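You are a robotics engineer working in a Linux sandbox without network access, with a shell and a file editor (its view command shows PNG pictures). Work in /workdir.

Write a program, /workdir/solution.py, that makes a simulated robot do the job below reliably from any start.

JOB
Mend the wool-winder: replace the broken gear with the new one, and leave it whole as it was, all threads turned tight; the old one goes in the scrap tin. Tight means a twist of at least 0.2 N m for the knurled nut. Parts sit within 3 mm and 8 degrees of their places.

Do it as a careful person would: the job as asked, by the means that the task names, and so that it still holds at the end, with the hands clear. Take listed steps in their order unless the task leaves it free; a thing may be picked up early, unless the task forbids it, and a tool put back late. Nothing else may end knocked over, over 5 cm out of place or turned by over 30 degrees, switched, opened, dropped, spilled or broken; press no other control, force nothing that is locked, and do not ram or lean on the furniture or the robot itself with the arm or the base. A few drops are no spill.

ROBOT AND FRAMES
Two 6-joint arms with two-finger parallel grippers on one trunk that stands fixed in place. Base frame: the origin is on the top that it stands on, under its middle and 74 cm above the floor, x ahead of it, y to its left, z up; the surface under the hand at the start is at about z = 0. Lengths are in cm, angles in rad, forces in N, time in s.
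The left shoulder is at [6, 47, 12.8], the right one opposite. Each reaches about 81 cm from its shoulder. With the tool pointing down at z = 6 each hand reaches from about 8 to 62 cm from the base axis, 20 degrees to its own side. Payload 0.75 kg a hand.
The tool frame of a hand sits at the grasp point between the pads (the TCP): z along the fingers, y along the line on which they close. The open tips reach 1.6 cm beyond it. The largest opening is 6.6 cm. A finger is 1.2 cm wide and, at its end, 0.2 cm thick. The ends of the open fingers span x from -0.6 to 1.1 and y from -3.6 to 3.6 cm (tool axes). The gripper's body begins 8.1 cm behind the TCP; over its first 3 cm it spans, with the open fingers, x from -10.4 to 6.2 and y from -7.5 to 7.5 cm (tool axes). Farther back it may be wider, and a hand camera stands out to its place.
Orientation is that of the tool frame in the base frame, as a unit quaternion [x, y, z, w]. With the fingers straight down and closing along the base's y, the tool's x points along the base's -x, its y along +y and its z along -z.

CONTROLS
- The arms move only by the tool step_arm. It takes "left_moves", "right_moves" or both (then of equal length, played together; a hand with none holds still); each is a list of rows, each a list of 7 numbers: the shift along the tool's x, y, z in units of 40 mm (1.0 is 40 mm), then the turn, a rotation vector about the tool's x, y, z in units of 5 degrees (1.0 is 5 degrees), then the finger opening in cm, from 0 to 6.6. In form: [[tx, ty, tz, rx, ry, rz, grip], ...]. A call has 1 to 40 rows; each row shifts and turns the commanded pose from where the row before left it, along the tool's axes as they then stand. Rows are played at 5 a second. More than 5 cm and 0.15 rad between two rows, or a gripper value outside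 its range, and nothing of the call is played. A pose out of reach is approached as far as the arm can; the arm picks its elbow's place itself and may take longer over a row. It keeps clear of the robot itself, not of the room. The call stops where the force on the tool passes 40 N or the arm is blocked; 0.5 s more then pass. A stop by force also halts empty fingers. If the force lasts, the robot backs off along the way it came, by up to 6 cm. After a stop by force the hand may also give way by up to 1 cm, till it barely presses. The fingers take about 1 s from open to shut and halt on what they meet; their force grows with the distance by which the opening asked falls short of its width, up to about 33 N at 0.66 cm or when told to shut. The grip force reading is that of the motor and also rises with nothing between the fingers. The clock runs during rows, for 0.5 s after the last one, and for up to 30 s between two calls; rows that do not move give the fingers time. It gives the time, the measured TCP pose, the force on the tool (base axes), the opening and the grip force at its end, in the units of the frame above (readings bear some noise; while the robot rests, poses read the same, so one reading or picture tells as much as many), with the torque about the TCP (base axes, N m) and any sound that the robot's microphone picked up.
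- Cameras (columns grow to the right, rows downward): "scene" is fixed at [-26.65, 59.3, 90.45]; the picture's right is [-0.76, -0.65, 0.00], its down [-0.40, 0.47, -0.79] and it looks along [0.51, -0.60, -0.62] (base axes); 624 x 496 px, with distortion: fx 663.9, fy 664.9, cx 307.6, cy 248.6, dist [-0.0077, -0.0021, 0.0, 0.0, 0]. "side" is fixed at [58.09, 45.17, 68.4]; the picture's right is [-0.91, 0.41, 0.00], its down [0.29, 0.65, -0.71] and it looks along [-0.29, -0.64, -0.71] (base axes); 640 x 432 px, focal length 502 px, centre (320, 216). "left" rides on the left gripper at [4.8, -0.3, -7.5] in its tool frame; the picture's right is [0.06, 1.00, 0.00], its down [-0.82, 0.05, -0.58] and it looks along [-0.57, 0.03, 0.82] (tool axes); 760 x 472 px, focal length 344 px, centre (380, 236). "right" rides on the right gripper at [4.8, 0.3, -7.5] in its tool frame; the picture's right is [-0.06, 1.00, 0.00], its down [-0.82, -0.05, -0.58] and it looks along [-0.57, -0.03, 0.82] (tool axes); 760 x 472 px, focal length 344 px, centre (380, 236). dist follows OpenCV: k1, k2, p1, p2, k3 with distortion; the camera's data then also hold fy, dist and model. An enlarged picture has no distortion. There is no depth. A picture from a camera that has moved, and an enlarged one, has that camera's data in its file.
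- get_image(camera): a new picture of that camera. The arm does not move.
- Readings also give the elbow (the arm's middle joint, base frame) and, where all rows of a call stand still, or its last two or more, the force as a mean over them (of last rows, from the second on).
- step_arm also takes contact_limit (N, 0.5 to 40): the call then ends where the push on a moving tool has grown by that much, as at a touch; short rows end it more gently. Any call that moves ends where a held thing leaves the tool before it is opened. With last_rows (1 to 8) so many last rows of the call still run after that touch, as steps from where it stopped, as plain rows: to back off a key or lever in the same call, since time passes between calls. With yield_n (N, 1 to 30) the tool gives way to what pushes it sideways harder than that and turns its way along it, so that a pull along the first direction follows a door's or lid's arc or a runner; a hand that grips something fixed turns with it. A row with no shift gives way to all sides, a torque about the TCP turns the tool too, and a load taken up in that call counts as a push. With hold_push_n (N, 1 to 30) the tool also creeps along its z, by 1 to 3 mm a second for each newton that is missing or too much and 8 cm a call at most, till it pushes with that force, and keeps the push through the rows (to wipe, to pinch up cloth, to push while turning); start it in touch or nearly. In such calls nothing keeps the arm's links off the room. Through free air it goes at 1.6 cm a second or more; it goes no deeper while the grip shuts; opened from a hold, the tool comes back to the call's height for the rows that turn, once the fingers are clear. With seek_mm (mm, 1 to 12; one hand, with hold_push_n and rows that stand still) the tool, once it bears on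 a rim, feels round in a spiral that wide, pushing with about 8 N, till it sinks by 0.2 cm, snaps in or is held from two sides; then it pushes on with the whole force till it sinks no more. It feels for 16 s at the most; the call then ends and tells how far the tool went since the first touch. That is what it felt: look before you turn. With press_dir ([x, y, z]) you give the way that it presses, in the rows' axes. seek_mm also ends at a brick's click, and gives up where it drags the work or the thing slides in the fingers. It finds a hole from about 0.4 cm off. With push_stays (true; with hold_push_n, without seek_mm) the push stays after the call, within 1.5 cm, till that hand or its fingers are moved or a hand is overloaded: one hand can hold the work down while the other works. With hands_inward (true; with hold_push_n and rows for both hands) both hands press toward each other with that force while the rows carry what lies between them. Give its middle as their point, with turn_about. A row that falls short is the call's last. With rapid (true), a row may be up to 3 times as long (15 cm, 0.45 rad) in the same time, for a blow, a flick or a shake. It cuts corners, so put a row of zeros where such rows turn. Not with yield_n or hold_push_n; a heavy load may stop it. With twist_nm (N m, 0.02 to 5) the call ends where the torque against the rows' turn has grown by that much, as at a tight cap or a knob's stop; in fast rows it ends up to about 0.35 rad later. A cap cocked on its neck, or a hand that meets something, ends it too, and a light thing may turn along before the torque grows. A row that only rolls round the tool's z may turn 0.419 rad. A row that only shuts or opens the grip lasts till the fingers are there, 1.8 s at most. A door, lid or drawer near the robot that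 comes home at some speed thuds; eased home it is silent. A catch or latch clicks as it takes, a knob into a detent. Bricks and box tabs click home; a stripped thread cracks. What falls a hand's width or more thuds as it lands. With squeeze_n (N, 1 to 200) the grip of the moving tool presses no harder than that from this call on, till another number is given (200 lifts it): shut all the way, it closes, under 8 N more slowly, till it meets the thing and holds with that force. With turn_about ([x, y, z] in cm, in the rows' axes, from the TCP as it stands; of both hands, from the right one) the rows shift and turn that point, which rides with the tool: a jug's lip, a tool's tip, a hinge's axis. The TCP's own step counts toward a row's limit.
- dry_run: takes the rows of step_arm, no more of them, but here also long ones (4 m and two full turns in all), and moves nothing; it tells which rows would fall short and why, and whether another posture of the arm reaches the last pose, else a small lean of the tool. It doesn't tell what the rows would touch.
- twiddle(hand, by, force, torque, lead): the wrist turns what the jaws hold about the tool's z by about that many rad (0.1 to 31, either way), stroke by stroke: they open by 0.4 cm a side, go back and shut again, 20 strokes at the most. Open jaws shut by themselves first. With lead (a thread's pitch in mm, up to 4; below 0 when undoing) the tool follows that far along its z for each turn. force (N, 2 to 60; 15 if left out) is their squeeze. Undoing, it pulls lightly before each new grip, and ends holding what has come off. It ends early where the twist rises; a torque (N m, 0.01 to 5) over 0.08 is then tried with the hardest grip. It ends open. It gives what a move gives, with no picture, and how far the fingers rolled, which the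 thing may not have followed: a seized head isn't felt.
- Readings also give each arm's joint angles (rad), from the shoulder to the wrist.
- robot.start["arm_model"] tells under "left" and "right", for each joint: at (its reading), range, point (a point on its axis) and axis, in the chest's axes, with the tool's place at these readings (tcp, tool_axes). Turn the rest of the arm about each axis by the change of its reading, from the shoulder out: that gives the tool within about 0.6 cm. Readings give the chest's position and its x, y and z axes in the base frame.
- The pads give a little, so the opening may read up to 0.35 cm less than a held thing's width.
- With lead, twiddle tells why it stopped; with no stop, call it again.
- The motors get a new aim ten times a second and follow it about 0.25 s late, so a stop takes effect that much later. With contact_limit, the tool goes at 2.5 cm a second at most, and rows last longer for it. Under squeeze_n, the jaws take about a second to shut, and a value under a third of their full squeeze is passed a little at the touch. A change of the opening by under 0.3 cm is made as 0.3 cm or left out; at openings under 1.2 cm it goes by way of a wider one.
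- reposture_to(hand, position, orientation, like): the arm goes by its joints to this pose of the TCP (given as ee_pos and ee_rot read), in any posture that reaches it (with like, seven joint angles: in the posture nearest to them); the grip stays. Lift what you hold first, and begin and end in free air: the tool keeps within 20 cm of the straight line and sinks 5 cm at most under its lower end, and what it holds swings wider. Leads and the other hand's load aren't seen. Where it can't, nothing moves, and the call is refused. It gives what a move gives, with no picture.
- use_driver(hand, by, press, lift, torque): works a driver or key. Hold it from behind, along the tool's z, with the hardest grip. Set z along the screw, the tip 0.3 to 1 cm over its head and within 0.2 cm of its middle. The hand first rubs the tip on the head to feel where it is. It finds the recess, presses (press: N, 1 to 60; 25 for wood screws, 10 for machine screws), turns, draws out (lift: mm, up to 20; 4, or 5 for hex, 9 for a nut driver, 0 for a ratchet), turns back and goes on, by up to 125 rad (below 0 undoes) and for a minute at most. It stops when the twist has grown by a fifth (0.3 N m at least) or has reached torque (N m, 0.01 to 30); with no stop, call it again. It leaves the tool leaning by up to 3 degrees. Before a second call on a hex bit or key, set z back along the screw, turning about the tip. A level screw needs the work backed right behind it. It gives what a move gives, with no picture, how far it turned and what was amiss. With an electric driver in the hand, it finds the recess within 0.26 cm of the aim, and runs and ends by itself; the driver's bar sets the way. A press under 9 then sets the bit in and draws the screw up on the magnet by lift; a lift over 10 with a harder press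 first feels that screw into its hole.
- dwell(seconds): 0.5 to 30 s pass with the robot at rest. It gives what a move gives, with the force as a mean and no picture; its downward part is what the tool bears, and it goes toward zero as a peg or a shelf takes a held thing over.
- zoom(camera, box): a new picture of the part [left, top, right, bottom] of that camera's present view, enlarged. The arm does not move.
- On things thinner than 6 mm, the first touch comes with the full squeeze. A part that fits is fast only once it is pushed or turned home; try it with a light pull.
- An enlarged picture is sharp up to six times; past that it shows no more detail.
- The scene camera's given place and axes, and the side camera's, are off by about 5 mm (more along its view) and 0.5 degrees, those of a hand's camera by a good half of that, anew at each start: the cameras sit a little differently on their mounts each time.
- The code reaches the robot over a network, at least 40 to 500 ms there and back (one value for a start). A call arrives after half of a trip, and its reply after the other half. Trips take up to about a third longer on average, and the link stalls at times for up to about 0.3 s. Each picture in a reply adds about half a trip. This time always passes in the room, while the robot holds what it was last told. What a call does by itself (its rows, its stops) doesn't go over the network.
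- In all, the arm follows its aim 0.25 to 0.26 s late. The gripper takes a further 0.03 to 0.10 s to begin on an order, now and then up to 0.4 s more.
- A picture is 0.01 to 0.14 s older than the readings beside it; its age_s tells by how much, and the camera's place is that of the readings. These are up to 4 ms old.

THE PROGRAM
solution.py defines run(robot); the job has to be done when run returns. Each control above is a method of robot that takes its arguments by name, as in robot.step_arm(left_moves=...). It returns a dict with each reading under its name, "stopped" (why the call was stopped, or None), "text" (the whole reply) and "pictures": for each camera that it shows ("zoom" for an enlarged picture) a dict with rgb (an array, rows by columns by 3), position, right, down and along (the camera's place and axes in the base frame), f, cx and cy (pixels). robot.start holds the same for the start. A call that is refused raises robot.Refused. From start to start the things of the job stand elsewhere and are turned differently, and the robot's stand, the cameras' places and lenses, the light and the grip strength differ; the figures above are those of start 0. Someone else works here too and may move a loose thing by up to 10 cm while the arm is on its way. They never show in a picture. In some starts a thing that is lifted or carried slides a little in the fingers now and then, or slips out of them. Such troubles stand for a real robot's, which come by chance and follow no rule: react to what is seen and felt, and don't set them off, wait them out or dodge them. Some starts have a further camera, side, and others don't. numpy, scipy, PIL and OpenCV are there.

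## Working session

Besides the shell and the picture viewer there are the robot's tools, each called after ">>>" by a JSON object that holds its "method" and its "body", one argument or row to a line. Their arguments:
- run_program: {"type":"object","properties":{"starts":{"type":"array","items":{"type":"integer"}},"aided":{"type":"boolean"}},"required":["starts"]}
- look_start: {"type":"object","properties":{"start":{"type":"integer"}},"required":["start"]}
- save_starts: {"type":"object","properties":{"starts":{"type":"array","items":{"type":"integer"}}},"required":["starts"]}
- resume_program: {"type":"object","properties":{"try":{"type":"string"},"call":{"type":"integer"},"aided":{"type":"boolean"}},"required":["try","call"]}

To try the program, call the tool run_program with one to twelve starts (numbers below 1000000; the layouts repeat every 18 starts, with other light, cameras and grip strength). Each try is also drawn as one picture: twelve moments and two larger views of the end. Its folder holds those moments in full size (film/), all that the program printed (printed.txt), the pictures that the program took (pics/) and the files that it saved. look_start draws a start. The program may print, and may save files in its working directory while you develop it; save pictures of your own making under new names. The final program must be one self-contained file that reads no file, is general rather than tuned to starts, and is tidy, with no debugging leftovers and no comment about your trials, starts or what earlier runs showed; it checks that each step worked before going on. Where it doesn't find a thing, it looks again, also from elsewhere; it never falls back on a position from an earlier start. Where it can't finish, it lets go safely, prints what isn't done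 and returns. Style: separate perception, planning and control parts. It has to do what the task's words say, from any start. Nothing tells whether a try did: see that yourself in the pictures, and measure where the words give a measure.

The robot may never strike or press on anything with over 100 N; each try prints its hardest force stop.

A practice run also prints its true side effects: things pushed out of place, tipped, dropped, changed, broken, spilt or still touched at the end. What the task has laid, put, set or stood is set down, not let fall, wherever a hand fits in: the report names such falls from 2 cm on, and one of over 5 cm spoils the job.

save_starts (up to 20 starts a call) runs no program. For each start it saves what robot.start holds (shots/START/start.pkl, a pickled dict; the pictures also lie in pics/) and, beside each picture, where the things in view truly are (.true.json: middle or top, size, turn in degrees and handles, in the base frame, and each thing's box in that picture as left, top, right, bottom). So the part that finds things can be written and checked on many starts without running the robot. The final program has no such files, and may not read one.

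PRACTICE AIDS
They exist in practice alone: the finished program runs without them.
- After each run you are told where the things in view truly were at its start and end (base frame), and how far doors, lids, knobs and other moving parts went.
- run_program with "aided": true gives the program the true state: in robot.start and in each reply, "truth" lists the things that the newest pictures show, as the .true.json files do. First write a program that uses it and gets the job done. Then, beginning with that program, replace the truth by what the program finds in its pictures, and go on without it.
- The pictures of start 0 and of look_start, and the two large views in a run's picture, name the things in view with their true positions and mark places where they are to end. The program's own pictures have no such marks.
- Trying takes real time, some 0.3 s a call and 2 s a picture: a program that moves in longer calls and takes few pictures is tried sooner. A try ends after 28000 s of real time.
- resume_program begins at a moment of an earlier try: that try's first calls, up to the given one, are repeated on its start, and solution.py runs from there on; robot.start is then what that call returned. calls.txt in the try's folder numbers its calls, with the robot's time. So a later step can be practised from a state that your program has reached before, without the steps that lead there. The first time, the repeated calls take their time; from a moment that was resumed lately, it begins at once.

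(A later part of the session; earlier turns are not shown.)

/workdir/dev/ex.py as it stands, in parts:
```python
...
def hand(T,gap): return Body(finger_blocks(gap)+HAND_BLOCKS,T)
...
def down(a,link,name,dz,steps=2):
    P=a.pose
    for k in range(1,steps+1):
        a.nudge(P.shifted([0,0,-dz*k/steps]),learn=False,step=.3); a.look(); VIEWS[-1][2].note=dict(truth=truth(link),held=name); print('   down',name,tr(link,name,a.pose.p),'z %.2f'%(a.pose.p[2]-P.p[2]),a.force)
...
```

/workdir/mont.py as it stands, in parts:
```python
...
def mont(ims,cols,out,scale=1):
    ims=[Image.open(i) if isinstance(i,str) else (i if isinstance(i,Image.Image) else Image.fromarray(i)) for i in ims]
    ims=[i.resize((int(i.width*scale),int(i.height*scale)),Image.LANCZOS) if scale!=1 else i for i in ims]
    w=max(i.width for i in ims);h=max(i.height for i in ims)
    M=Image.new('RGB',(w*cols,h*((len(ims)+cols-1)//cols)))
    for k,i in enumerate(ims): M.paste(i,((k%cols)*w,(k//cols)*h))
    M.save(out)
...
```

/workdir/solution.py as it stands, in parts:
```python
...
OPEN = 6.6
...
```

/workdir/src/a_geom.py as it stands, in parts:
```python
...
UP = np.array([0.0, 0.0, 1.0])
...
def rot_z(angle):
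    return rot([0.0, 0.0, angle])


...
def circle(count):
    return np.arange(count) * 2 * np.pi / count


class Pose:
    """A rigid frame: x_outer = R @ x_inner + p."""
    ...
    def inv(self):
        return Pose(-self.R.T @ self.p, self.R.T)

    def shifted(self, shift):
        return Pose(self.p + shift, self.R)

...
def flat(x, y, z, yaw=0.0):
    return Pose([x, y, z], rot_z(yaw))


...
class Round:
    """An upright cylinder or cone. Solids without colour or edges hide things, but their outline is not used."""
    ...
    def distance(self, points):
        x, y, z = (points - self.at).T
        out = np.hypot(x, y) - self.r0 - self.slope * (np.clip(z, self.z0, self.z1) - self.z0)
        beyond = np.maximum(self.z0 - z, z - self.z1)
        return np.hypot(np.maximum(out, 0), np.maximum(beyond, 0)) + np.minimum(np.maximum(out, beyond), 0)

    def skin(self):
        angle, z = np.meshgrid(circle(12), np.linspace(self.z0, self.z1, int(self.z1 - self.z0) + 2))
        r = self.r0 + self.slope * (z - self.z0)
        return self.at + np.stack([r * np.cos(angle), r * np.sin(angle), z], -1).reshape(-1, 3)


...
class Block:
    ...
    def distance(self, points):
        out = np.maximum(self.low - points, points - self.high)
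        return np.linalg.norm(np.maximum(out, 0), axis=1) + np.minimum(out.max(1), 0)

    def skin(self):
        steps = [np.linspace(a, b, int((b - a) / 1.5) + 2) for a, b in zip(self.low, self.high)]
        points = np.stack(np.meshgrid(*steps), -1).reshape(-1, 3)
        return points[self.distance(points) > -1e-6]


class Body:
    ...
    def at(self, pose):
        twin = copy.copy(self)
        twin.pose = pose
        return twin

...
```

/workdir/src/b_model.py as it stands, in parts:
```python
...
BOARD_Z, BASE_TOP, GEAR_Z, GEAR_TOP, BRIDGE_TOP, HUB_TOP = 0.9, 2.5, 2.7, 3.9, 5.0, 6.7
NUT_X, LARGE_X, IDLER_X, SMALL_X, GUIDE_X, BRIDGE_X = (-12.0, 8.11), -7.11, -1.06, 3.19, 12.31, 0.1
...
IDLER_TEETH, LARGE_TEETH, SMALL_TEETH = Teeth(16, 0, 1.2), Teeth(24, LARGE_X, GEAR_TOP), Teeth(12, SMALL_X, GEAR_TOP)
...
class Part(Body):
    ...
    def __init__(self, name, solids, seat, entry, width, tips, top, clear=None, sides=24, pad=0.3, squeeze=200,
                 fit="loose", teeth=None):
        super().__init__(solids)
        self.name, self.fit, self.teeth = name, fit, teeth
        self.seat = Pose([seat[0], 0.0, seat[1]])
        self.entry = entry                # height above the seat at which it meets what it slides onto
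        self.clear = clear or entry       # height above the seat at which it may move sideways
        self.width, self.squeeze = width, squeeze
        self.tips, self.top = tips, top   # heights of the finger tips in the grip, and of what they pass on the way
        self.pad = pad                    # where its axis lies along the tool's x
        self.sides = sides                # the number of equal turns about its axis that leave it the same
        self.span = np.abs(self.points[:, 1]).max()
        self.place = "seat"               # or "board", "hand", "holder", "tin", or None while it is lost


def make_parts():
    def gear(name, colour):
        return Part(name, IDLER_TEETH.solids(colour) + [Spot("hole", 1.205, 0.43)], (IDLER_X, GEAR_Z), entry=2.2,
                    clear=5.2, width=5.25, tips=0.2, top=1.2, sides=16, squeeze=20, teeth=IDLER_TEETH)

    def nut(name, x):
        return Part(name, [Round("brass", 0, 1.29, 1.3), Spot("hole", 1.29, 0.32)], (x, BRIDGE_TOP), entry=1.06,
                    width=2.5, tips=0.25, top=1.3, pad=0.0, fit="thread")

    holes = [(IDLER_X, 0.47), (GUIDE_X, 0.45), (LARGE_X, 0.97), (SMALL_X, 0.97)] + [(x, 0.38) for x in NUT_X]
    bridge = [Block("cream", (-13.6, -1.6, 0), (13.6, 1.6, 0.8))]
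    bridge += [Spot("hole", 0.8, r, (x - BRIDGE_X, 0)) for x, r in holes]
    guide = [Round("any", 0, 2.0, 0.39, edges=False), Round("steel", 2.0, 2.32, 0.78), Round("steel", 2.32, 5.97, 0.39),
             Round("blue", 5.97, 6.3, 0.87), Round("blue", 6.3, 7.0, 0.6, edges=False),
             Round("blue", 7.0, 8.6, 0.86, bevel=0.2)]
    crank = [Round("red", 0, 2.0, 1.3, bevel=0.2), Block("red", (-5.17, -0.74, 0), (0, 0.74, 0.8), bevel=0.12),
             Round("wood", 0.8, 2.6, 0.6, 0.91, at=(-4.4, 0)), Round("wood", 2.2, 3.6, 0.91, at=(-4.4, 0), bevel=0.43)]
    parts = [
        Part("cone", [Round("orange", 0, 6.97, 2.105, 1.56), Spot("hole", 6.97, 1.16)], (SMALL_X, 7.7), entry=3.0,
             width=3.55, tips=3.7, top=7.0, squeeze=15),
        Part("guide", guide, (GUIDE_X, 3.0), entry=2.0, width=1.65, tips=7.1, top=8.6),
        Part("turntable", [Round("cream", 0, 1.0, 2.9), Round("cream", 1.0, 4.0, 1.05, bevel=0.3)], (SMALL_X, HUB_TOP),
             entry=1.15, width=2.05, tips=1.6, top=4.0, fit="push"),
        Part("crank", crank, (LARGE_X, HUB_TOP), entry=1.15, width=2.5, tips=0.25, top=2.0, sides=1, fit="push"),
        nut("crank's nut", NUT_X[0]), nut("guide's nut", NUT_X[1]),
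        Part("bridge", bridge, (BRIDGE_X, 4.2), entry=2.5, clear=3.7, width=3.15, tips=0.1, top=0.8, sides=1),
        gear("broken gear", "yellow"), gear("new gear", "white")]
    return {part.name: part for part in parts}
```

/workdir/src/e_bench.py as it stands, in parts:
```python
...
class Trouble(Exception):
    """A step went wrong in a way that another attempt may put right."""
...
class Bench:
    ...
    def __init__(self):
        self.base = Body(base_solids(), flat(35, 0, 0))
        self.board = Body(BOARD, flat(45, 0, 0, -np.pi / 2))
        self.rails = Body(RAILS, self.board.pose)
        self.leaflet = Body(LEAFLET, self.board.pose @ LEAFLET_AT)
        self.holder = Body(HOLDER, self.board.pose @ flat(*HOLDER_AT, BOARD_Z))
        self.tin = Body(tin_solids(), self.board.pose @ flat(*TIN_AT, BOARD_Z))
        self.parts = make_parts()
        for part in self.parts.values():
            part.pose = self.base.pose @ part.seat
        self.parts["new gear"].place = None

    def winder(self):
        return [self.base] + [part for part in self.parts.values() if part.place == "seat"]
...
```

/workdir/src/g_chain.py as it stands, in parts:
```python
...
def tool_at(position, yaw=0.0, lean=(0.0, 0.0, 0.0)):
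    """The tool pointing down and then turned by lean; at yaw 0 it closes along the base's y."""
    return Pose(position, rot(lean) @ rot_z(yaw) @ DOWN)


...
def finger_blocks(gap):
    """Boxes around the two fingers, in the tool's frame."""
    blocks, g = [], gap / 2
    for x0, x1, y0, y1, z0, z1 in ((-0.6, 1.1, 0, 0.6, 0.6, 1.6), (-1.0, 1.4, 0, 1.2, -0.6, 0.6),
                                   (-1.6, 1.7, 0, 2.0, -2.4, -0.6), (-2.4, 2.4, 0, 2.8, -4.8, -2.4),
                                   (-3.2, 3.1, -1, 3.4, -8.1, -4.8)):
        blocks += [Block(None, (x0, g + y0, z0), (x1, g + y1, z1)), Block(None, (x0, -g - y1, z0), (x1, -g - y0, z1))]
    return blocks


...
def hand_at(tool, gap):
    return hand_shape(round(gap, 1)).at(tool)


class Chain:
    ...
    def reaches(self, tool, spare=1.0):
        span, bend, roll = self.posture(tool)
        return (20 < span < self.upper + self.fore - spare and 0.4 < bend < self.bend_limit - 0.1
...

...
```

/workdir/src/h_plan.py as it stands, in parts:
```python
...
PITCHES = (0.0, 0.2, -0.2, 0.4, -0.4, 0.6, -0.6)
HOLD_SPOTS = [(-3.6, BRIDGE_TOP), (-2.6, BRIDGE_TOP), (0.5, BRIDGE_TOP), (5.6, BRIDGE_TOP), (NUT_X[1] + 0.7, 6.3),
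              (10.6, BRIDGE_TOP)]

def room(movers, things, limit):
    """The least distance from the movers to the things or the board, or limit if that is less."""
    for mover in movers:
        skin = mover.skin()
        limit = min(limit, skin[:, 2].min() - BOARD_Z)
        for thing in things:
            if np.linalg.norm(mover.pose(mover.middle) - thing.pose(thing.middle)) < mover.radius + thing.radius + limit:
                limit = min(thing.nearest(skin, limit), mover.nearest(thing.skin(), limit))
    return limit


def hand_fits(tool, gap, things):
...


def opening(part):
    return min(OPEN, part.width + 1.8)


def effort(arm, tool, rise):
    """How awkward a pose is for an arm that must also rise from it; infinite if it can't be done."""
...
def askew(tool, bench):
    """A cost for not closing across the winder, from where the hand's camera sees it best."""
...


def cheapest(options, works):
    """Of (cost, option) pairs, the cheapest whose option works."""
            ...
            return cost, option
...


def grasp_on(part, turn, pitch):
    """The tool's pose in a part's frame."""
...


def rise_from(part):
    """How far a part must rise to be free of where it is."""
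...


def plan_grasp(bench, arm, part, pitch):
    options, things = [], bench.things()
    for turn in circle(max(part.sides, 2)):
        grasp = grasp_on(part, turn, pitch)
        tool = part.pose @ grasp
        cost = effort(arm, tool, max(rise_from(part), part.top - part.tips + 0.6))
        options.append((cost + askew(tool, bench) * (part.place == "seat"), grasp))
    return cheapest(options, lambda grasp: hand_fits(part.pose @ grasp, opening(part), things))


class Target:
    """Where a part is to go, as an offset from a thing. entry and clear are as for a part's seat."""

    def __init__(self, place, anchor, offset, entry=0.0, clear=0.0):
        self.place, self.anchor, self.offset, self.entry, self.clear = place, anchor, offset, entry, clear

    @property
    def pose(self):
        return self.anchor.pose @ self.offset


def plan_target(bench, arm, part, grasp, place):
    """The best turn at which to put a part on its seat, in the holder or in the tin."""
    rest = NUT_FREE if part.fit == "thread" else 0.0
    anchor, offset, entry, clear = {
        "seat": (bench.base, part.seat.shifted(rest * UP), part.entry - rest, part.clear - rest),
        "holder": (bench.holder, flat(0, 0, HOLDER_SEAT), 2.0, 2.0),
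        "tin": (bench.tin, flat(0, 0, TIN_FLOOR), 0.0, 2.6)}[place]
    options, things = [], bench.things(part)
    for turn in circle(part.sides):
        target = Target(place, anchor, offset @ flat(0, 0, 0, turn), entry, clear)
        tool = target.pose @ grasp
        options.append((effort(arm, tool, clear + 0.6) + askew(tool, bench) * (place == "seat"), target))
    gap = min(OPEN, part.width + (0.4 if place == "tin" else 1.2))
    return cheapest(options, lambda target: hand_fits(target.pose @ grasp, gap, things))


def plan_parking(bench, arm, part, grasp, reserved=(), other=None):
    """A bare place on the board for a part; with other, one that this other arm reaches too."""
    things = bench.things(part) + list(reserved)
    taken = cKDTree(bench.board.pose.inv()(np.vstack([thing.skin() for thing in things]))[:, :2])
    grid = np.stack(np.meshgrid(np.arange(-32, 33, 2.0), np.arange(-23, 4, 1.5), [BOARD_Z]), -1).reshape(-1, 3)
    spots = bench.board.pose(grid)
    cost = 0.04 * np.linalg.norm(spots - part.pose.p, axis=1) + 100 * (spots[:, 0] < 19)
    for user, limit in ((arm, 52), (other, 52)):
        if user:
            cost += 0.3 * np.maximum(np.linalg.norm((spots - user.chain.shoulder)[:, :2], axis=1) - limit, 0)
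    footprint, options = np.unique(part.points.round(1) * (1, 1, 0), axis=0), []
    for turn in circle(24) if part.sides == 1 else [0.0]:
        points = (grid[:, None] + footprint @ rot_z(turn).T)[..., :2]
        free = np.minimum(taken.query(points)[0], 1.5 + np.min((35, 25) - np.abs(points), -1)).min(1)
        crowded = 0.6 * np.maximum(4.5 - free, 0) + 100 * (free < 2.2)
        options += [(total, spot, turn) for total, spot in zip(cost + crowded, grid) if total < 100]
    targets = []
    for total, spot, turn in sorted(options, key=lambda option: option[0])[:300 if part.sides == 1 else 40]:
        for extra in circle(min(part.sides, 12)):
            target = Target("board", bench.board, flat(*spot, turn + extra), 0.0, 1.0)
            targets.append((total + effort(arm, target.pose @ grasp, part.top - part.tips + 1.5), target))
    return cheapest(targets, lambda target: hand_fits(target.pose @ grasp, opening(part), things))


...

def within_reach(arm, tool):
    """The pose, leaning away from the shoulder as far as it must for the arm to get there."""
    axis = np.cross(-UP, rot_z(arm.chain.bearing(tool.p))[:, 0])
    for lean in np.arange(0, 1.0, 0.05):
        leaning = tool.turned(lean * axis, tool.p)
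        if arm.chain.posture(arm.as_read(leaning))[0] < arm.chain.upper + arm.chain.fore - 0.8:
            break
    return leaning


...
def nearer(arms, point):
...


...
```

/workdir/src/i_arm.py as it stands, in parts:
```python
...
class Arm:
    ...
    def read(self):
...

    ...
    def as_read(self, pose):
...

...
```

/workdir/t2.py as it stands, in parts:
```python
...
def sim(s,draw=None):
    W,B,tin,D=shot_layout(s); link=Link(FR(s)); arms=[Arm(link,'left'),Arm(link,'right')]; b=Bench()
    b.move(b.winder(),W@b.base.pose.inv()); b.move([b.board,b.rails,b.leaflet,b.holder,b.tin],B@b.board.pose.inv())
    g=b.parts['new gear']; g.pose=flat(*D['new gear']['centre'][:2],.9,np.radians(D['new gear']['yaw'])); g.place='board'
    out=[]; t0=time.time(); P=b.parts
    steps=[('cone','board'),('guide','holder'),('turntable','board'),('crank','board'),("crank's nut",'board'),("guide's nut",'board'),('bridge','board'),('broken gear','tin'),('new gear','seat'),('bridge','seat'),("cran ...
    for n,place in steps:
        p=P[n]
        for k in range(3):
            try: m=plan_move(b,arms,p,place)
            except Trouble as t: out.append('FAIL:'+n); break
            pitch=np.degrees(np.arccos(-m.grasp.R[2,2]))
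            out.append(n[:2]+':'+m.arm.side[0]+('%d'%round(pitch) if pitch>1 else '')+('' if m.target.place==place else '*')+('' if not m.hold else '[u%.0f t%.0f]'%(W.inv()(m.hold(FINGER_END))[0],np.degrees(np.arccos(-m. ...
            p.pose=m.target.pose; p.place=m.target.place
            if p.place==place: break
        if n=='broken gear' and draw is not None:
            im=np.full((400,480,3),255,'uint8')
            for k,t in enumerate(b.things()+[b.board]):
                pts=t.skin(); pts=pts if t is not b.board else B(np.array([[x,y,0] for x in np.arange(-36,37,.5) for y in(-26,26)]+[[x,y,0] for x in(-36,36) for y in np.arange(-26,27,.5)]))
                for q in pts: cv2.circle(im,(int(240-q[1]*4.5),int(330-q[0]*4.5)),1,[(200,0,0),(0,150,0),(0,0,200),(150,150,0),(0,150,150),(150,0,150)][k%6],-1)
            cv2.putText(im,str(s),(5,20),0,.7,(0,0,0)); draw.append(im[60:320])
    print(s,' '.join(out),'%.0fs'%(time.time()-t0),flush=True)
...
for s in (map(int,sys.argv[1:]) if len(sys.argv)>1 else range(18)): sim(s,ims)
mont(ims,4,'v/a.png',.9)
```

```bash
cd /workdir && python3 - <<'EOF'
import re
s=open('src/h_plan.py').read()
a=s.index('HOLD_SPOTS = '); b=s.index('def room(')
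s=s[:a]+'''HOLD_SPOTS = [(-3.8, BRIDGE_TOP), (-2.4, BRIDGE_TOP), (0.5, BRIDGE_TOP), (NUT_X[1] + 0.7, 6.3), (10.6, BRIDGE_TOP)]
BACK_OFF = 7.0


'''+s[b:]
a=s.index('def plan_grasp('); b=s.index('class Target')
s=s[:a]+'''def grasp_options(bench, arm, part):
    """The ways in which an arm might take a part, with their costs, the cheapest first."""
    options, rise = [], max(rise_from(part), part.top - part.tips + 0.6)
    for pitch, turn in itertools.product(PITCHES, circle(part.grips)):
        if abs(pitch) <= part.most_pitch:
            grasp = grasp_on(part, turn, pitch)
            tool = part.pose @ grasp
            options.append((4 * abs(pitch) + effort(arm, tool, rise) + askew(tool, bench) * (part.place == "seat"),
                            pitch, grasp))
    return sorted((option for option in options if option[0] < np.inf), key=lambda option: option[0])


def can_take(bench, arm, part, things):
    return any(hand_fits(part.pose @ grasp, opening(part), things + [part])
               for _, pitch, grasp in grasp_options(bench, arm, part) if abs(pitch) < 0.3)


'''+s[b:]
a=s.index('def plan_parking('); b=s.index('def within_reach(')
s=s[:a]+'''def bare_places(bench, arm, part, things, other):
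    """Poses on the board that leave room round a part, with their costs, the cheapest first."""
    taken = cKDTree(bench.board.pose.inv()(np.vstack([thing.skin() for thing in things]))[:, :2])
    grid = np.stack(np.meshgrid(np.arange(-32, 33, 2.0), np.arange(-23, 4, 1.5), [BOARD_Z]), -1).reshape(-1, 3)
    spots = bench.board.pose(grid)
    cost = 0.04 * np.linalg.norm(spots - part.pose.p, axis=1)
    if not other:
        cost += 0.1 * np.maximum(10 - np.abs(spots[:, 1]), 0)
    for user in filter(None, (arm, other)):
        cost += 0.3 * np.maximum(np.linalg.norm((spots - user.chain.shoulder)[:, :2], axis=1) - 52, 0)
    grid, cost = (a[(cost < 8) & (spots[:, 0] > 19)] for a in (grid, cost))
    footprint, places = np.unique(part.points.round(1) * (1, 1, 0), axis=0), []
    for turn in circle(24) if part.sides == 1 else [0.0]:
        points = (grid[:, None] + footprint @ rot_z(turn).T)[..., :2]
        free = np.minimum(taken.query(points, distance_upper_bound=4.5)[0],
                          1.5 + np.min((35, 25) - np.abs(points), -1)).min(1)
        total = cost + 0.6 * np.maximum(4.5 - free, 0)
        places += [(total[k], flat(*grid[k], turn)) for k in np.flatnonzero(free > 2.2)]
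    return sorted(places, key=lambda place: place[0])


def plan_parking(bench, arm, part, grasp, reserved=(), other=None):
    """A bare place on the board for a part; with other, one from which this other arm can take it on."""
    things = bench.things(part) + list(reserved)
    best, best_cost = None, np.inf
    for cost, place in bare_places(bench, arm, part, things, other):
        if cost + 0.3 >= best_cost:
            break
        targets = [Target("board", bench.board, place @ flat(0, 0, 0, turn), 0.0, 1.0)
                   for turn in circle(min(part.sides, 8))]
        options = [(cost + effort(arm, target.pose @ grasp, part.top - part.tips + 1.5), target) for target in targets]
        cost, target = cheapest([option for option in options if option[0] < best_cost],
                                lambda target: hand_fits(target.pose @ grasp, opening(part), things))
        if target and (not other or can_take(bench, other, part.at(target.pose), things)):
            best, best_cost = target, cost
    return best_cost, best


def keep_free(bench, arms, part):
    """The room that a part must leave on the board while the bridge has yet to be put down."""
    bridge = bench.parts["bridge"]
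    if part is bridge or bridge.place != "seat" or bench.parts["new gear"].place == "seat":
        return []
    _, target = plan_parking(bench, nearer(arms, bridge.pose.p), bridge, grasp_on(bridge, 0.0, 0.0))
    return [bridge.at(target.pose)] if target else []


def backed_off(tool, distance):
    return tool.shifted(-distance * tool.R[:, 2])


def hold_options(bench, arm, part):
    """Poses in which shut fingers can keep the winder down while a part is pulled off, the cheapest first."""
    winder, crank, pull_x = bench.base.pose, bench.parts["crank"], part.seat.p[0]
    way = np.sign(winder.R[:, 0] @ (part.pose.p - arm.chain.shoulder))
    options = []
    for x, z in HOLD_SPOTS + [(LARGE_X, HUB_TOP + crank.top)] * (crank.place == "seat"):
        press = max((25 * (14 + end * pull_x) - 15 * 14) / (14 + end * x) for end in (-1, 1))
        if way * (pull_x - x) < 3 or press > 32:
            continue
        for heading, tilt, turn in itertools.product(np.arange(-3, 4) * 0.4, (0.45, 0.65, 0.85, 1.0), circle(8)):
            yaw = winder.yaw + heading + np.pi * (way < 0)
            tool = tool_at([0, 0, 0], yaw + turn, tilt * np.cross(-UP, rot_z(yaw)[:, 0]))
            tool = tool.shifted(winder([x, 0, z]) - tool(FINGER_END))
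            if arm.chain.reaches(arm.as_read(backed_off(tool, BACK_OFF))):
                options.append((effort(arm, tool, 1) + 3 * tilt + 0.5 * abs(heading) + 0.15 * max(press - 15, 0), tool))
    return sorted((option for option in options if option[0] < np.inf), key=lambda option: option[0])


def plan_hold(bench, holds, part, puller):
    """The cheapest of the holds that keeps clear of the things and of the pulling hand."""
    if not holds:
        return np.inf, None
    things, pulling = bench.things(), [hand_at(puller.shifted(rise * UP), part.width) for rise in (0, 2.5)]
    corners = hand_at(Pose(), 0).points[::5]
    near = pulling[0].distance(np.vstack([tool(corners) for _, tool in holds])).reshape(len(holds), -1).min(1)

    def fits(tool):
        hands = [hand_at(backed_off(tool, back), 0) for back in (0, BACK_OFF / 2, BACK_OFF)]
        return (room([hand_at(tool.shifted(1.3 * UP), 0)], things, 1.0) > 0.7 and room(hands[:2], pulling, 1.0) > 0.7
                and room(hands[2:], things + pulling, 2.5) > 2.0)

    return cheapest([hold for hold, distance in zip(holds, near) if distance > 0.9], fits)


class Move:
    """One arm's taking of a part to a target; hold is the other hand's pose if the part has to be pulled off."""

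    def __init__(self, arm, grasp, target, hold):
        self.arm, self.grasp, self.target, self.hold = arm, grasp, target, hold


def plan_grasps(bench, arm, other, part):
    """For each pitch of the tool the best grasp, with its cost and with the other hand's hold if it needs one."""
    tight = part.fit == "push" and part.place == "seat"
    options, things, best = grasp_options(bench, arm, part), bench.things(), {}
    holds = hold_options(bench, other, part) if tight and options else []
    for cost, pitch, grasp in options:
        rivals = [found[0] for key, found in best.items() if tight or key == pitch]
        tool, least = part.pose @ grasp, holds[0][0] if holds else 0.0
        if cost + least < min(rivals, default=np.inf) and hand_fits(tool, opening(part), things):
            extra, hold = plan_hold(bench, holds, part, tool) if tight else (0.0, None)
            if cost + extra < min(rivals, default=np.inf):
                best[pitch] = cost + extra, grasp, hold
    return list(best.values())


def plan_move(bench, arms, part, place):
    """The easiest way to take a part to a place, or else to where the other arm can take it on."""
    reserved = keep_free(bench, arms, part)
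    options = [(*option, arm, other) for arm, other in (arms, arms[::-1])
               for option in plan_grasps(bench, arm, other, part)]
    for relay in (False, True):
        best, best_cost = None, np.inf
        for cost, grasp, hold, arm, other in sorted(options, key=lambda option: option[0]):
            if cost + 0.5 >= best_cost:
                break
            if relay or place == "board":
                extra, target = plan_parking(bench, arm, part, grasp, reserved, other if relay else None)
            else:
                extra, target = plan_target(bench, arm, part, grasp, place)
            if cost + extra < best_cost:
                best, best_cost = Move(arm, grasp, target, hold), cost + extra
        if best:
            return best
    raise Trouble(f"no arm can take the {part.name}")


'''+s[b:]
open('src/h_plan.py','w').write(s)
s=open('src/b_model.py').read()
s=s.replace('''                 fit="loose", teeth=None):''','''                 fit="loose", teeth=None, grips=None, most_pitch=0.6):''')
s=s.replace('''        self.span = np.abs(self.points[:, 1]).max()
''','''        self.grips = grips or sides       # the number of turns at which the fingers can take it
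        self.most_pitch = most_pitch      # how far the tool may then lean
''')
s=s.replace('sides=16, squeeze=20, teeth=IDLER_TEETH)','sides=16, squeeze=20, teeth=IDLER_TEETH,\n                    most_pitch=0.4)')
s=s.replace('pad=0.0, fit="thread")','pad=0.0, fit="thread", most_pitch=0.0)')
s=s.replace('top=2.0, sides=1, fit="push"),','top=2.0, sides=1, grips=12,\n             fit="push"),')
s=s.replace('tips=0.1, top=0.8, sides=1),','tips=0.1, top=0.8, sides=1,\n             grips=2, most_pitch=0.4),')
s=s.replace('entry=1.15, width=2.05, tips=1.6, top=4.0, fit="push")','entry=1.15, width=2.05, tips=1.6, top=4.0, grips=12, fit="push")')
s=s.replace('Round("any", 0, 2.0, 0.39, edges=False)','Round("steel", 0, 2.0, 0.39)')
open('src/b_model.py','w').write(s)
EOF
(timeout 550 python3 t2.py 0 1 2 3 4 5 6 7 8 > /tmp/p1.txt 2>&1 &) ; timeout 550 python3 t2.py 9 10 11 12 13 14 15 16 17 > /tmp/p2.txt 2>&1; sleep 5; cat /tmp/p1.txt /tmp/p2.txt
```

```text
0 co:r gu:r tu:l34[u9 t26] cr:l23[u-4 t37] cr:l gu:r br:r FAIL:broken gear ne:r br:r cr:l gu:r gu:r cr:l23 tu:r23 co:r 24s
1 co:r gu:r tu:r[u-7 t37] cr:l34[u-4 t37] cr:r gu:r br:r br:r* br:l ne:r br:r cr:r gu:r gu:r cr:r11 tu:r co:r 18s
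2 co:r gu:r tu:r[u-7 t26] cr:l11[u-2 t57] FAIL:crank's nut gu:r br:r br:l ne:r br:r cr:l gu:r gu:r cr:l11 tu:r co:r 38s
3 co:l gu:r11 tu:r34[u-2 t37] cr:l11[u-2 t57] cr:l gu:l br:l br:l ne:l23 br:l cr:l gu:l gu:r11 cr:l tu:l34 co:l 14s
4 co:r gu:r tu:l34[u9 t26] cr:l23[u-4 t37] cr:l gu:r br:r br:r11* br:l ne:r br:r cr:l gu:r gu:r cr:l23 tu:r23 co:r 26s
5 co:r gu:r tu:r[u-7 t26] cr:l23[u-4 t37] cr:l gu:r br:r br:r* br:l ne:r br:r cr:l gu:r gu:r cr:l11 tu:r co:r 23s
6 co:r gu:r tu:r11[u-2 t57] cr:l23[u-4 t37] cr:l gu:r br:r br:l11 ne:r br:r cr:l gu:r gu:r cr:l tu:r co:r 33s
7 co:r gu:r tu:l34[u9 t26] cr:l23[u-4 t37] cr:l gu:r br:r br:r* br:l11 ne:r br:r cr:l gu:r gu:r cr:l23 tu:r23 co:r 22s
8 co:r gu:r tu:r[u-7 t26] cr:l23[u-4 t37] cr:l gu:r br:r br:l ne:r br:r cr:l gu:r gu:r cr:l tu:r co:r 36s
9 co:r gu:r tu:l23[u11 t37] cr:l23[u-4 t37] cr:l gu:r br:r br:l ne:r br:r cr:l gu:r gu:r cr:l11 tu:l11 co:r 32s
10 co:r gu:r tu:r11[u-2 t57] cr:l23[u-4 t37] cr:l gu:r br:r br:l ne:r br:r cr:l gu:r gu:r cr:l tu:r co:r 32s
11 co:r gu:r tu:l23[u9 t37] cr:l23[u-4 t37] cr:l gu:r br:r br:l ne:r br:r cr:l gu:r gu:r cr:l23 tu:l11 co:r 33s
12 co:r gu:r tu:l23[u11 t37] cr:l23[u-4 t37] cr:l gu:r br:r br:l ne:r br:r cr:l gu:r gu:r cr:l tu:l11 co:r 34s
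13 co:r gu:r tu:l11[u11 t37] cr:l23[u-4 t37] cr:l gu:r br:r br:l ne:r br:r cr:l gu:r gu:r cr:l tu:l11 co:r 32s
14 co:r gu:r tu:r11[u-2 t57] cr:l23[u-4 t37] cr:l gu:r br:r br:l ne:r br:r cr:l gu:r gu:r cr:l tu:r co:r 31s
15 co:r gu:r tu:l11[u11 t37] cr:l23[u-4 t37] cr:l gu:r br:r br:l ne:l br:r cr:l gu:r gu:r cr:l tu:l co:r 38s
16 co:r gu:r tu:l34[u11 t26] cr:l23[u-4 t37] cr:l gu:r br:r br:l11 ne:r br:r cr:l gu:r gu:r cr:l tu:l23 co:r 29s
17 co:r gu:r tu:l34[u9 t26] cr:l23[u-4 t37] cr:l gu:r br:r br:l11 ne:r br:r cr:l gu:r gu:r cr:l23 tu:l23 co:r 29s
```

```bash
cd /workdir && sed -i 's/options.append((4 \* abs(pitch) + effort(arm, tool, rise) + askew(tool, bench) \* (part.place == "seat"),\r//' src/h_plan.py && python3 - <<'EOF'
s=open('/workdir/src/h_plan.py').read()
s=s.replace('''            options.append((4 * abs(pitch) + effort(arm, tool, rise) + askew(tool, bench) * (part.place == "seat"),
                            pitch, grasp))''','''            cost = 3 * abs(pitch) + 6 * pitch ** 2 + askew(tool, bench) * (part.place == "seat")
            options.append((cost + effort(arm, tool, rise), pitch, grasp))''')
s=s.replace("0.15 * max(press - 15, 0)","0.1 * max(press - 15, 0)")
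open('/workdir/src/h_plan.py','w').write(s)
s=open('/workdir/t2.py').read()
s=s.replace("mont(ims,4,'v/a.png',.9)","mont(ims,3,'v/a.png',1)")
open('/workdir/t2.py','w').write(s)
EOF
timeout 550 python3 t2.py 0 2 10 4 16 8
```

```text
0 co:r gu:r tu:r[u-7 t26] cr:l23[u-4 t37] cr:l gu:r br:r FAIL:broken gear ne:r br:r cr:l gu:r gu:r cr:r11 tu:r co:r 15s
2 co:r gu:r tu:r[u-7 t26] cr:l11[u-2 t57] FAIL:crank's nut gu:r br:r br:l ne:r br:r cr:l gu:r gu:r cr:l11 tu:r co:r 25s
10 co:r gu:r tu:r[u-7 t26] cr:l11[u-2 t57] cr:l gu:r br:r br:l ne:r br:r cr:l gu:r gu:r cr:l tu:r co:r 22s
4 co:r gu:r tu:r[u-7 t26] cr:l23[u-4 t37] cr:l gu:r br:r br:r11* br:l ne:r br:r cr:l gu:r gu:r cr:l tu:r co:r 16s
16 co:r gu:r tu:r[u-7 t26] cr:l23[u-4 t37] cr:l gu:r br:r br:l11 ne:r br:r cr:l gu:r gu:r cr:l tu:r co:r 18s
8 co:r gu:r tu:r[u-7 t26] cr:l11[u-2 t57] cr:l gu:r br:r br:l ne:r br:r cr:l gu:r gu:r cr:l tu:r co:r 22s
```

View /workdir/v/a.png

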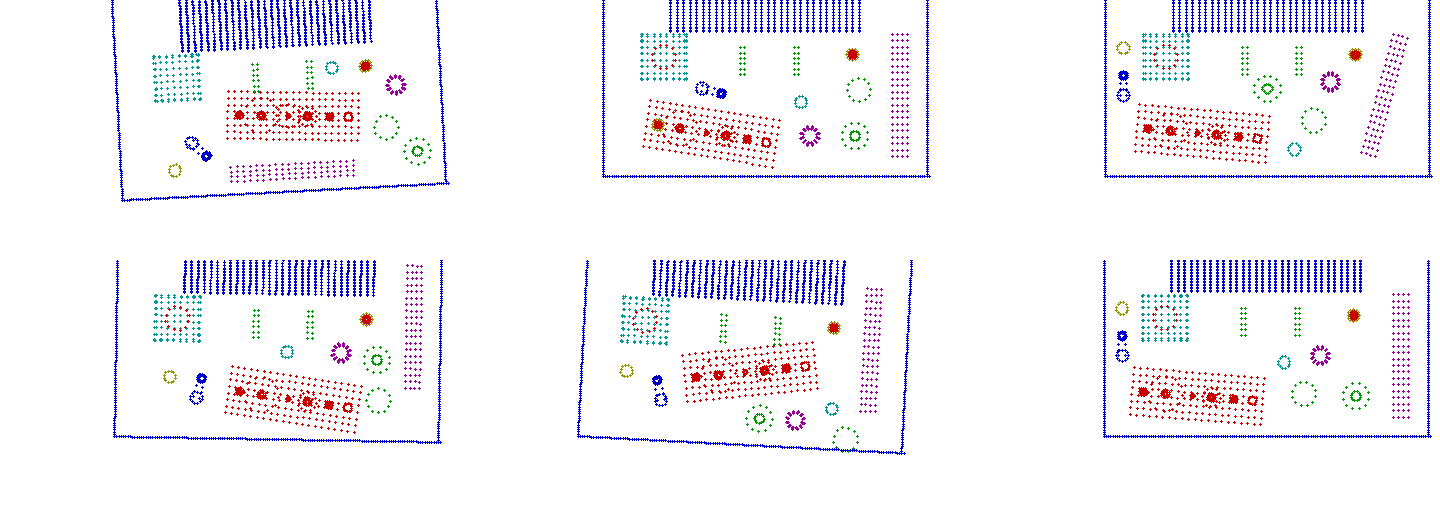

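```bash
cd /workdir && python3 - <<'EOF'
s=open('src/h_plan.py').read()
a=s.index('def keep_free('); b=s.index('def backed_off(')
s=s[:a]+'''def reserve_room(bench, arms):
    """Keep room on the board for handing the broken gear from arm to arm, and for the long bridge."""
    for part, relay in ((bench.parts["broken gear"], True), (bench.parts["bridge"], False)):
        plans = [plan_parking(bench, arm, part, grasp_on(part, 0.0, 0.0), other if relay else None)
                 for arm, other in (arms, arms[::-1])]
        _, target = min(plans, key=lambda plan: plan[0])
        if target:
            bench.reserved[part] = part.at(target.pose)


'''+s[b:]
s=s.replace("def plan_parking(bench, arm, part, grasp, reserved=(), other=None):","def plan_parking(bench, arm, part, grasp, other=None):")
s=s.replace("things = bench.things(part) + list(reserved)","things = bench.things(part) + [body for owner, body in bench.reserved.items() if owner is not part]")
s=s.replace("    reserved = keep_free(bench, arms, part)\n","")
s=s.replace("plan_parking(bench, arm, part, grasp, reserved, other if relay else None)","plan_parking(bench, arm, part, grasp, other if relay else None)")
s=s.replace('''    gap = min(OPEN, part.width + (0.4 if place == "tin" else 1.2))
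    return cheapest(options, lambda target: hand_fits(target.pose @ grasp, gap, things))''','''    return cheapest(options, lambda target: hand_fits(target.pose @ grasp, opening(part, place), things))''')
s=s.replace('''def opening(part):
    return min(OPEN, part.width + 1.8)''','''def opening(part, place=None):
    """How far the fingers open to take a part, or to leave it at a place."""
    return min(OPEN, part.width + {None: 1.8, "tin": 0.5}.get(place, 1.3))''')
open('src/h_plan.py','w').write(s)
s=open('src/e_bench.py').read()
s=s.replace('''        self.parts["new gear"].place = None
''','''        self.parts["new gear"].place = None
        self.reserved = {}                # for some parts, the room on the board that is kept for them
''')
open('src/e_bench.py','w').write(s)
s=open('t2.py').read()
s=s.replace("out=[]; t0=time.time(); P=b.parts","out=[]; t0=time.time(); P=b.parts; reserve_room(b,arms)")
s=s.replace("p.pose=m.target.pose; p.place=m.target.place","p.pose=m.target.pose; p.place=m.target.place; b.reserved.pop(p,None)")
open('t2.py','w').write(s)
EOF
(timeout 550 python3 t2.py 0 1 2 3 4 5 6 7 8 > /tmp/p1.txt 2>&1 &) ; timeout 550 python3 t2.py 9 10 11 12 13 14 15 16 17 > /tmp/p2.txt 2>&1; sleep 5; cat /tmp/p1.txt /tmp/p2.txt
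```

```text
0 co:r gu:r tu:r[u-7 t26] cr:l23[u-4 t37] cr:l gu:r br:r br:r* br:l ne:r br:r cr:l gu:r gu:r cr:l11 tu:r co:r 15s
1 co:r gu:r tu:r[u-7 t37] cr:l23[u-4 t37] cr:r gu:r br:r br:r* br:l ne:r br:r cr:r gu:r gu:r cr:l23 tu:r co:r 9s
2 co:r gu:r tu:r[u-7 t26] cr:l11[u-2 t57] cr:l gu:r br:r br:l ne:r br:r cr:l gu:r gu:r cr:l tu:r co:r 26s
3 co:l gu:r11 tu:l[u11 t49] cr:l11[u-2 t57] cr:l gu:l FAIL:bridge br:l ne:l23 br:l cr:l gu:l gu:r11 cr:l tu:l co:l 14s
4 co:r gu:r tu:r[u-7 t26] cr:l23[u-4 t37] cr:l gu:r br:r br:r11* br:l ne:r br:r cr:l gu:r gu:r cr:l23 tu:r co:r 17s
5 co:r gu:r tu:r[u-7 t26] cr:l23[u-4 t37] cr:l gu:r br:r br:r* br:l ne:r br:r cr:l gu:r gu:r cr:l11 tu:r co:r 14s
6 co:r gu:r tu:r[u-7 t26] cr:l11[u-2 t57] cr:l gu:r br:r br:l23* br:l23* br:l23* ne:r br:r cr:l gu:r gu:r cr:l tu:r co:r 22s
7 co:r gu:r tu:r[u-7 t26] cr:l23[u-4 t37] cr:l gu:r br:r br:r11* br:l ne:r br:r cr:l gu:r gu:r cr:l23 tu:r co:r 14s
8 co:r gu:r tu:r[u-7 t26] cr:l11[u-2 t57] cr:l gu:r br:r br:l ne:r br:r cr:l gu:r gu:r cr:l tu:r co:r 22s
9 co:r gu:r tu:l11[u11 t37] cr:l11[u-2 t57] cr:l gu:r br:r br:l ne:r br:r cr:l gu:r gu:r cr:l11 tu:l11 co:r 21s
10 co:r gu:r tu:r[u-7 t26] cr:l11[u-2 t57] cr:l gu:r br:r br:l ne:r br:r cr:l gu:r gu:r cr:l tu:r co:r 21s
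11 co:r gu:r tu:l11[u11 t37] cr:l23[u-4 t37] cr:l gu:r br:r br:l ne:r br:r cr:l gu:r gu:r cr:l23 tu:l11 co:r 20s
12 co:r gu:r tu:l11[u11 t37] cr:l11[u-2 t57] cr:l gu:r br:r br:l ne:r br:r cr:l gu:r gu:r cr:l tu:l11 co:r 22s
13 co:r gu:r tu:l11[u11 t37] cr:l11[u-2 t57] cr:l gu:r br:r br:l ne:r br:r cr:l gu:r gu:r cr:l tu:l11 co:r 22s
14 co:r gu:r tu:r[u-7 t26] cr:l11[u-2 t57] cr:l gu:r br:r br:l ne:r br:r cr:l gu:r gu:r cr:l tu:r co:r 20s
15 co:r gu:r tu:l11[u11 t37] cr:l11[u-2 t57] cr:l gu:r br:r br:l ne:l br:r cr:l gu:r gu:r cr:l tu:l co:r 25s
16 co:r gu:r tu:r[u-7 t26] cr:l23[u-4 t37] cr:l gu:r br:r br:r* br:l ne:r br:r cr:l gu:r gu:r cr:l tu:r co:r 17s
17 co:r gu:r tu:l23[u11 t26] cr:l11[u-2 t57] cr:l gu:r br:r br:l23* br:l23* br:l23* ne:r br:r cr:l gu:r gu:r cr:l tu:l23 co:r 20s
```

```bash
cd /workdir && python3 - <<'EOF'
s=open('src/h_plan.py').read()
a=s.index('def reserve_room('); b=s.index('def backed_off(')
s=s[:a]+'''def reserve_room(bench, arms):
    """Keep room on the board for the long bridge, and for the broken gear if it may have to change arms."""
    gear, bridge = bench.parts["broken gear"], bench.parts["bridge"]
    relay = nearer(arms, bench.base.pose(gear.seat.p)) is not nearer(arms, bench.tin.pose.p)
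    for part in [gear] * relay + [bridge]:
        plans = [plan_parking(bench, arm, part, grasp_on(part, 0.0, 0.0), other if part is gear else None)
                 for arm, other in (arms, arms[::-1]) if part is gear or can_take(bench, arm, part, [])]
        _, target = min(plans, key=lambda plan: plan[0], default=(0, None))
        if target:
            bench.reserved[part] = part.at(target.pose)


'''+s[b:]
s=s.replace("3 * tilt + 0.5 * abs(heading)","3.5 * tilt ** 2 + 0.5 * abs(heading)")
s=s.replace('''                options.append((effort(arm, tool, 1) + 3.5 * tilt ** 2 + 0.5 * abs(heading) + 0.1 * max(press - 15, 0), tool))''','''                cost = 3.5 * tilt ** 2 + 0.5 * abs(heading) + 0.1 * max(press - 15, 0)
                options.append((cost + effort(arm, tool, 1), tool))''')
a=s.index('def plan_move('); b=s.index('def within_reach(')
s=s[:a]+'''def plan_onward(bench, arm, other, part, grasp, place, relay):
    """Where an arm can put a part: at a place, or, as a relay, on the board for the other arm to take it there."""
    if relay:
        if nearer([arm, other], place_of(bench, part, place).pose.p) is arm:
            return np.inf, None
        return plan_parking(bench, arm, part, grasp, other)
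    return plan_parking(bench, arm, part, grasp) if place == "board" else plan_target(bench, arm, part, grasp, place)


def plan_move(bench, arms, part, place):
    """The easiest way to take a part to a place, or else to where the other arm can take it on."""
    options = [(*option, arm, other) for arm, other in (arms, arms[::-1])
               for option in plan_grasps(bench, arm, other, part)]
    for relay in (False,) if place == "board" else (False, True):
        best, best_cost = None, np.inf
        for cost, grasp, hold, arm, other in sorted(options, key=lambda option: option[0]):
            if cost + 0.5 < best_cost:
                extra, target = plan_onward(bench, arm, other, part, grasp, place, relay)
                if cost + extra < best_cost:
                    best, best_cost = Move(arm, grasp, target, hold), cost + extra
        if best:
            return best
    bench.reserved.clear()
    raise Trouble(f"no arm can take the {part.name}")


'''+s[b:]
a=s.index('def plan_target('); b=s.index('def bare_places(')
s=s[:a]+'''def place_of(bench, part, place):
    """The target for a part on its seat, in the holder or in the tin."""
    if place == "seat":
        rest = NUT_FREE if part.fit == "thread" else 0.0
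        return Target(place, bench.base, part.seat.shifted(rest * UP), part.entry - rest, part.clear - rest)
    if place == "holder":
        return Target(place, bench.holder, flat(0, 0, HOLDER_SEAT), 2.0, 2.0)
    return Target(place, bench.tin, flat(0, 0, TIN_FLOOR), 0.0, 2.6)


def plan_target(bench, arm, part, grasp, place):
    """The best turn at which to put a part on its seat, in the holder or in the tin."""
    options, things = [], bench.things(part)
    for turn in circle(part.sides):
        target = place_of(bench, part, place)
        target.offset = target.offset @ flat(0, 0, 0, turn)
        tool = target.pose @ grasp
        options.append((effort(arm, tool, target.clear + 0.6) + askew(tool, bench) * (place == "seat"), target))
    return cheapest(options, lambda target: hand_fits(target.pose @ grasp, opening(part, place), things))


'''+s[b:]
open('src/h_plan.py','w').write(s)
s=open('src/g_chain.py').read()
s=s.replace('''                                   (-1.6, 1.7, 0, 2.0, -2.4, -0.6), (-2.4, 2.4, 0, 2.8, -4.8, -2.4),
                                   (-3.2, 3.1, -1, 3.4, -8.1, -4.8)):''','''                                   (-1.3, 1.5, 0, 1.6, -1.5, -0.6), (-1.6, 1.7, 0, 2.0, -2.4, -1.5),
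                                   (-2.4, 2.4, 0, 2.8, -4.8, -2.4), (-3.2, 3.1, -1, 3.4, -8.1, -4.8)):''')
open('src/g_chain.py','w').write(s)
EOF
(timeout 550 python3 t2.py 0 1 2 3 4 5 6 7 8 > /tmp/p1.txt 2>&1 &) ; timeout 550 python3 t2.py 9 10 11 12 13 14 15 16 17 > /tmp/p2.txt 2>&1; sleep 5; cat /tmp/p1.txt /tmp/p2.txt
```

```text
0 co:r gu:r tu:r[u-7 t26] cr:l23[u-4 t37] cr:l gu:r br:r br:r* br:l ne:r br:r cr:l gu:r gu:r cr:l11 tu:r co:r 13s
1 co:r gu:r tu:r[u-7 t37] cr:l23[u-4 t37] cr:r gu:r br:r br:r* br:l ne:r br:r cr:r gu:r gu:r cr:l23 tu:r co:r 6s
2 co:r gu:r tu:r[u-7 t26] cr:l23[u-4 t37] cr:l gu:r br:r br:l ne:r br:r cr:l gu:r gu:r cr:l tu:r co:r 26s
3 co:l gu:r11 tu:r34[u-7 t26] cr:l11[u-2 t57] cr:l gu:l br:l br:l ne:l23 br:l cr:l gu:l gu:r11 cr:l tu:l34 co:l 14s
4 co:r gu:r tu:r[u-7 t26] cr:l23[u-4 t37] cr:l gu:r br:r br:r11* br:l ne:r br:r cr:l gu:r gu:r cr:l23 tu:r co:r 14s
5 co:r gu:r tu:r[u-7 t26] cr:l23[u-4 t37] cr:l gu:r br:r br:r* br:l ne:r br:r cr:l gu:r gu:r cr:l11 tu:r co:r 12s
6 co:r gu:r tu:r[u-7 t26] cr:l23[u-4 t37] cr:l gu:r br:r br:l11 ne:r br:r cr:l gu:r gu:r cr:l tu:r co:r 20s
7 co:r gu:r tu:r[u-7 t26] cr:l23[u-4 t37] cr:l gu:r br:r br:r11* br:l ne:r br:r cr:l gu:r gu:r cr:l23 tu:r co:r 13s
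8 co:r gu:r tu:r[u-7 t26] cr:l23[u-4 t37] cr:l gu:r br:r br:l ne:r br:r cr:l gu:r gu:r cr:l tu:r co:r 24s
9 co:r gu:r tu:l11[u11 t37] cr:l23[u-4 t37] cr:l gu:r br:r br:l ne:r br:r cr:l gu:r gu:r cr:l11 tu:l11 co:r 21s
10 co:r gu:r tu:r[u-7 t26] cr:l23[u-4 t37] cr:l gu:r br:r br:l ne:r br:r cr:l gu:r gu:r cr:l tu:r co:r 20s
11 co:r gu:r tu:l23[u11 t26] cr:l23[u-4 t37] cr:l gu:r br:r br:l ne:r br:r cr:l gu:r gu:r cr:l23 tu:l11 co:r 19s
12 co:r gu:r tu:l11[u11 t37] cr:l23[u-4 t37] cr:l gu:r br:r br:l ne:r br:r cr:l gu:r gu:r cr:l tu:l11 co:r 20s
13 co:r gu:r tu:l11[u11 t37] cr:l23[u-4 t37] cr:l gu:r br:r br:l ne:r br:r cr:l gu:r gu:r cr:l tu:l11 co:r 22s
14 co:r gu:r tu:r[u-7 t26] cr:l23[u-4 t37] cr:l gu:r br:r br:l ne:r br:r cr:l gu:r gu:r cr:l tu:r co:r 20s
15 co:r gu:r tu:l11[u11 t37] cr:l23[u-4 t37] cr:l gu:r br:r br:l ne:l br:r cr:l gu:r gu:r cr:l tu:l co:r 24s
16 co:r gu:r tu:r[u-7 t26] cr:l23[u-4 t37] cr:l gu:r br:r br:l11 ne:r br:r cr:l gu:r gu:r cr:l tu:r co:r 15s
17 co:r gu:r tu:l23[u11 t26] cr:l23[u-4 t37] cr:l gu:r br:r br:l11 ne:r br:r cr:l gu:r gu:r cr:l tu:l23 co:r 17s
```

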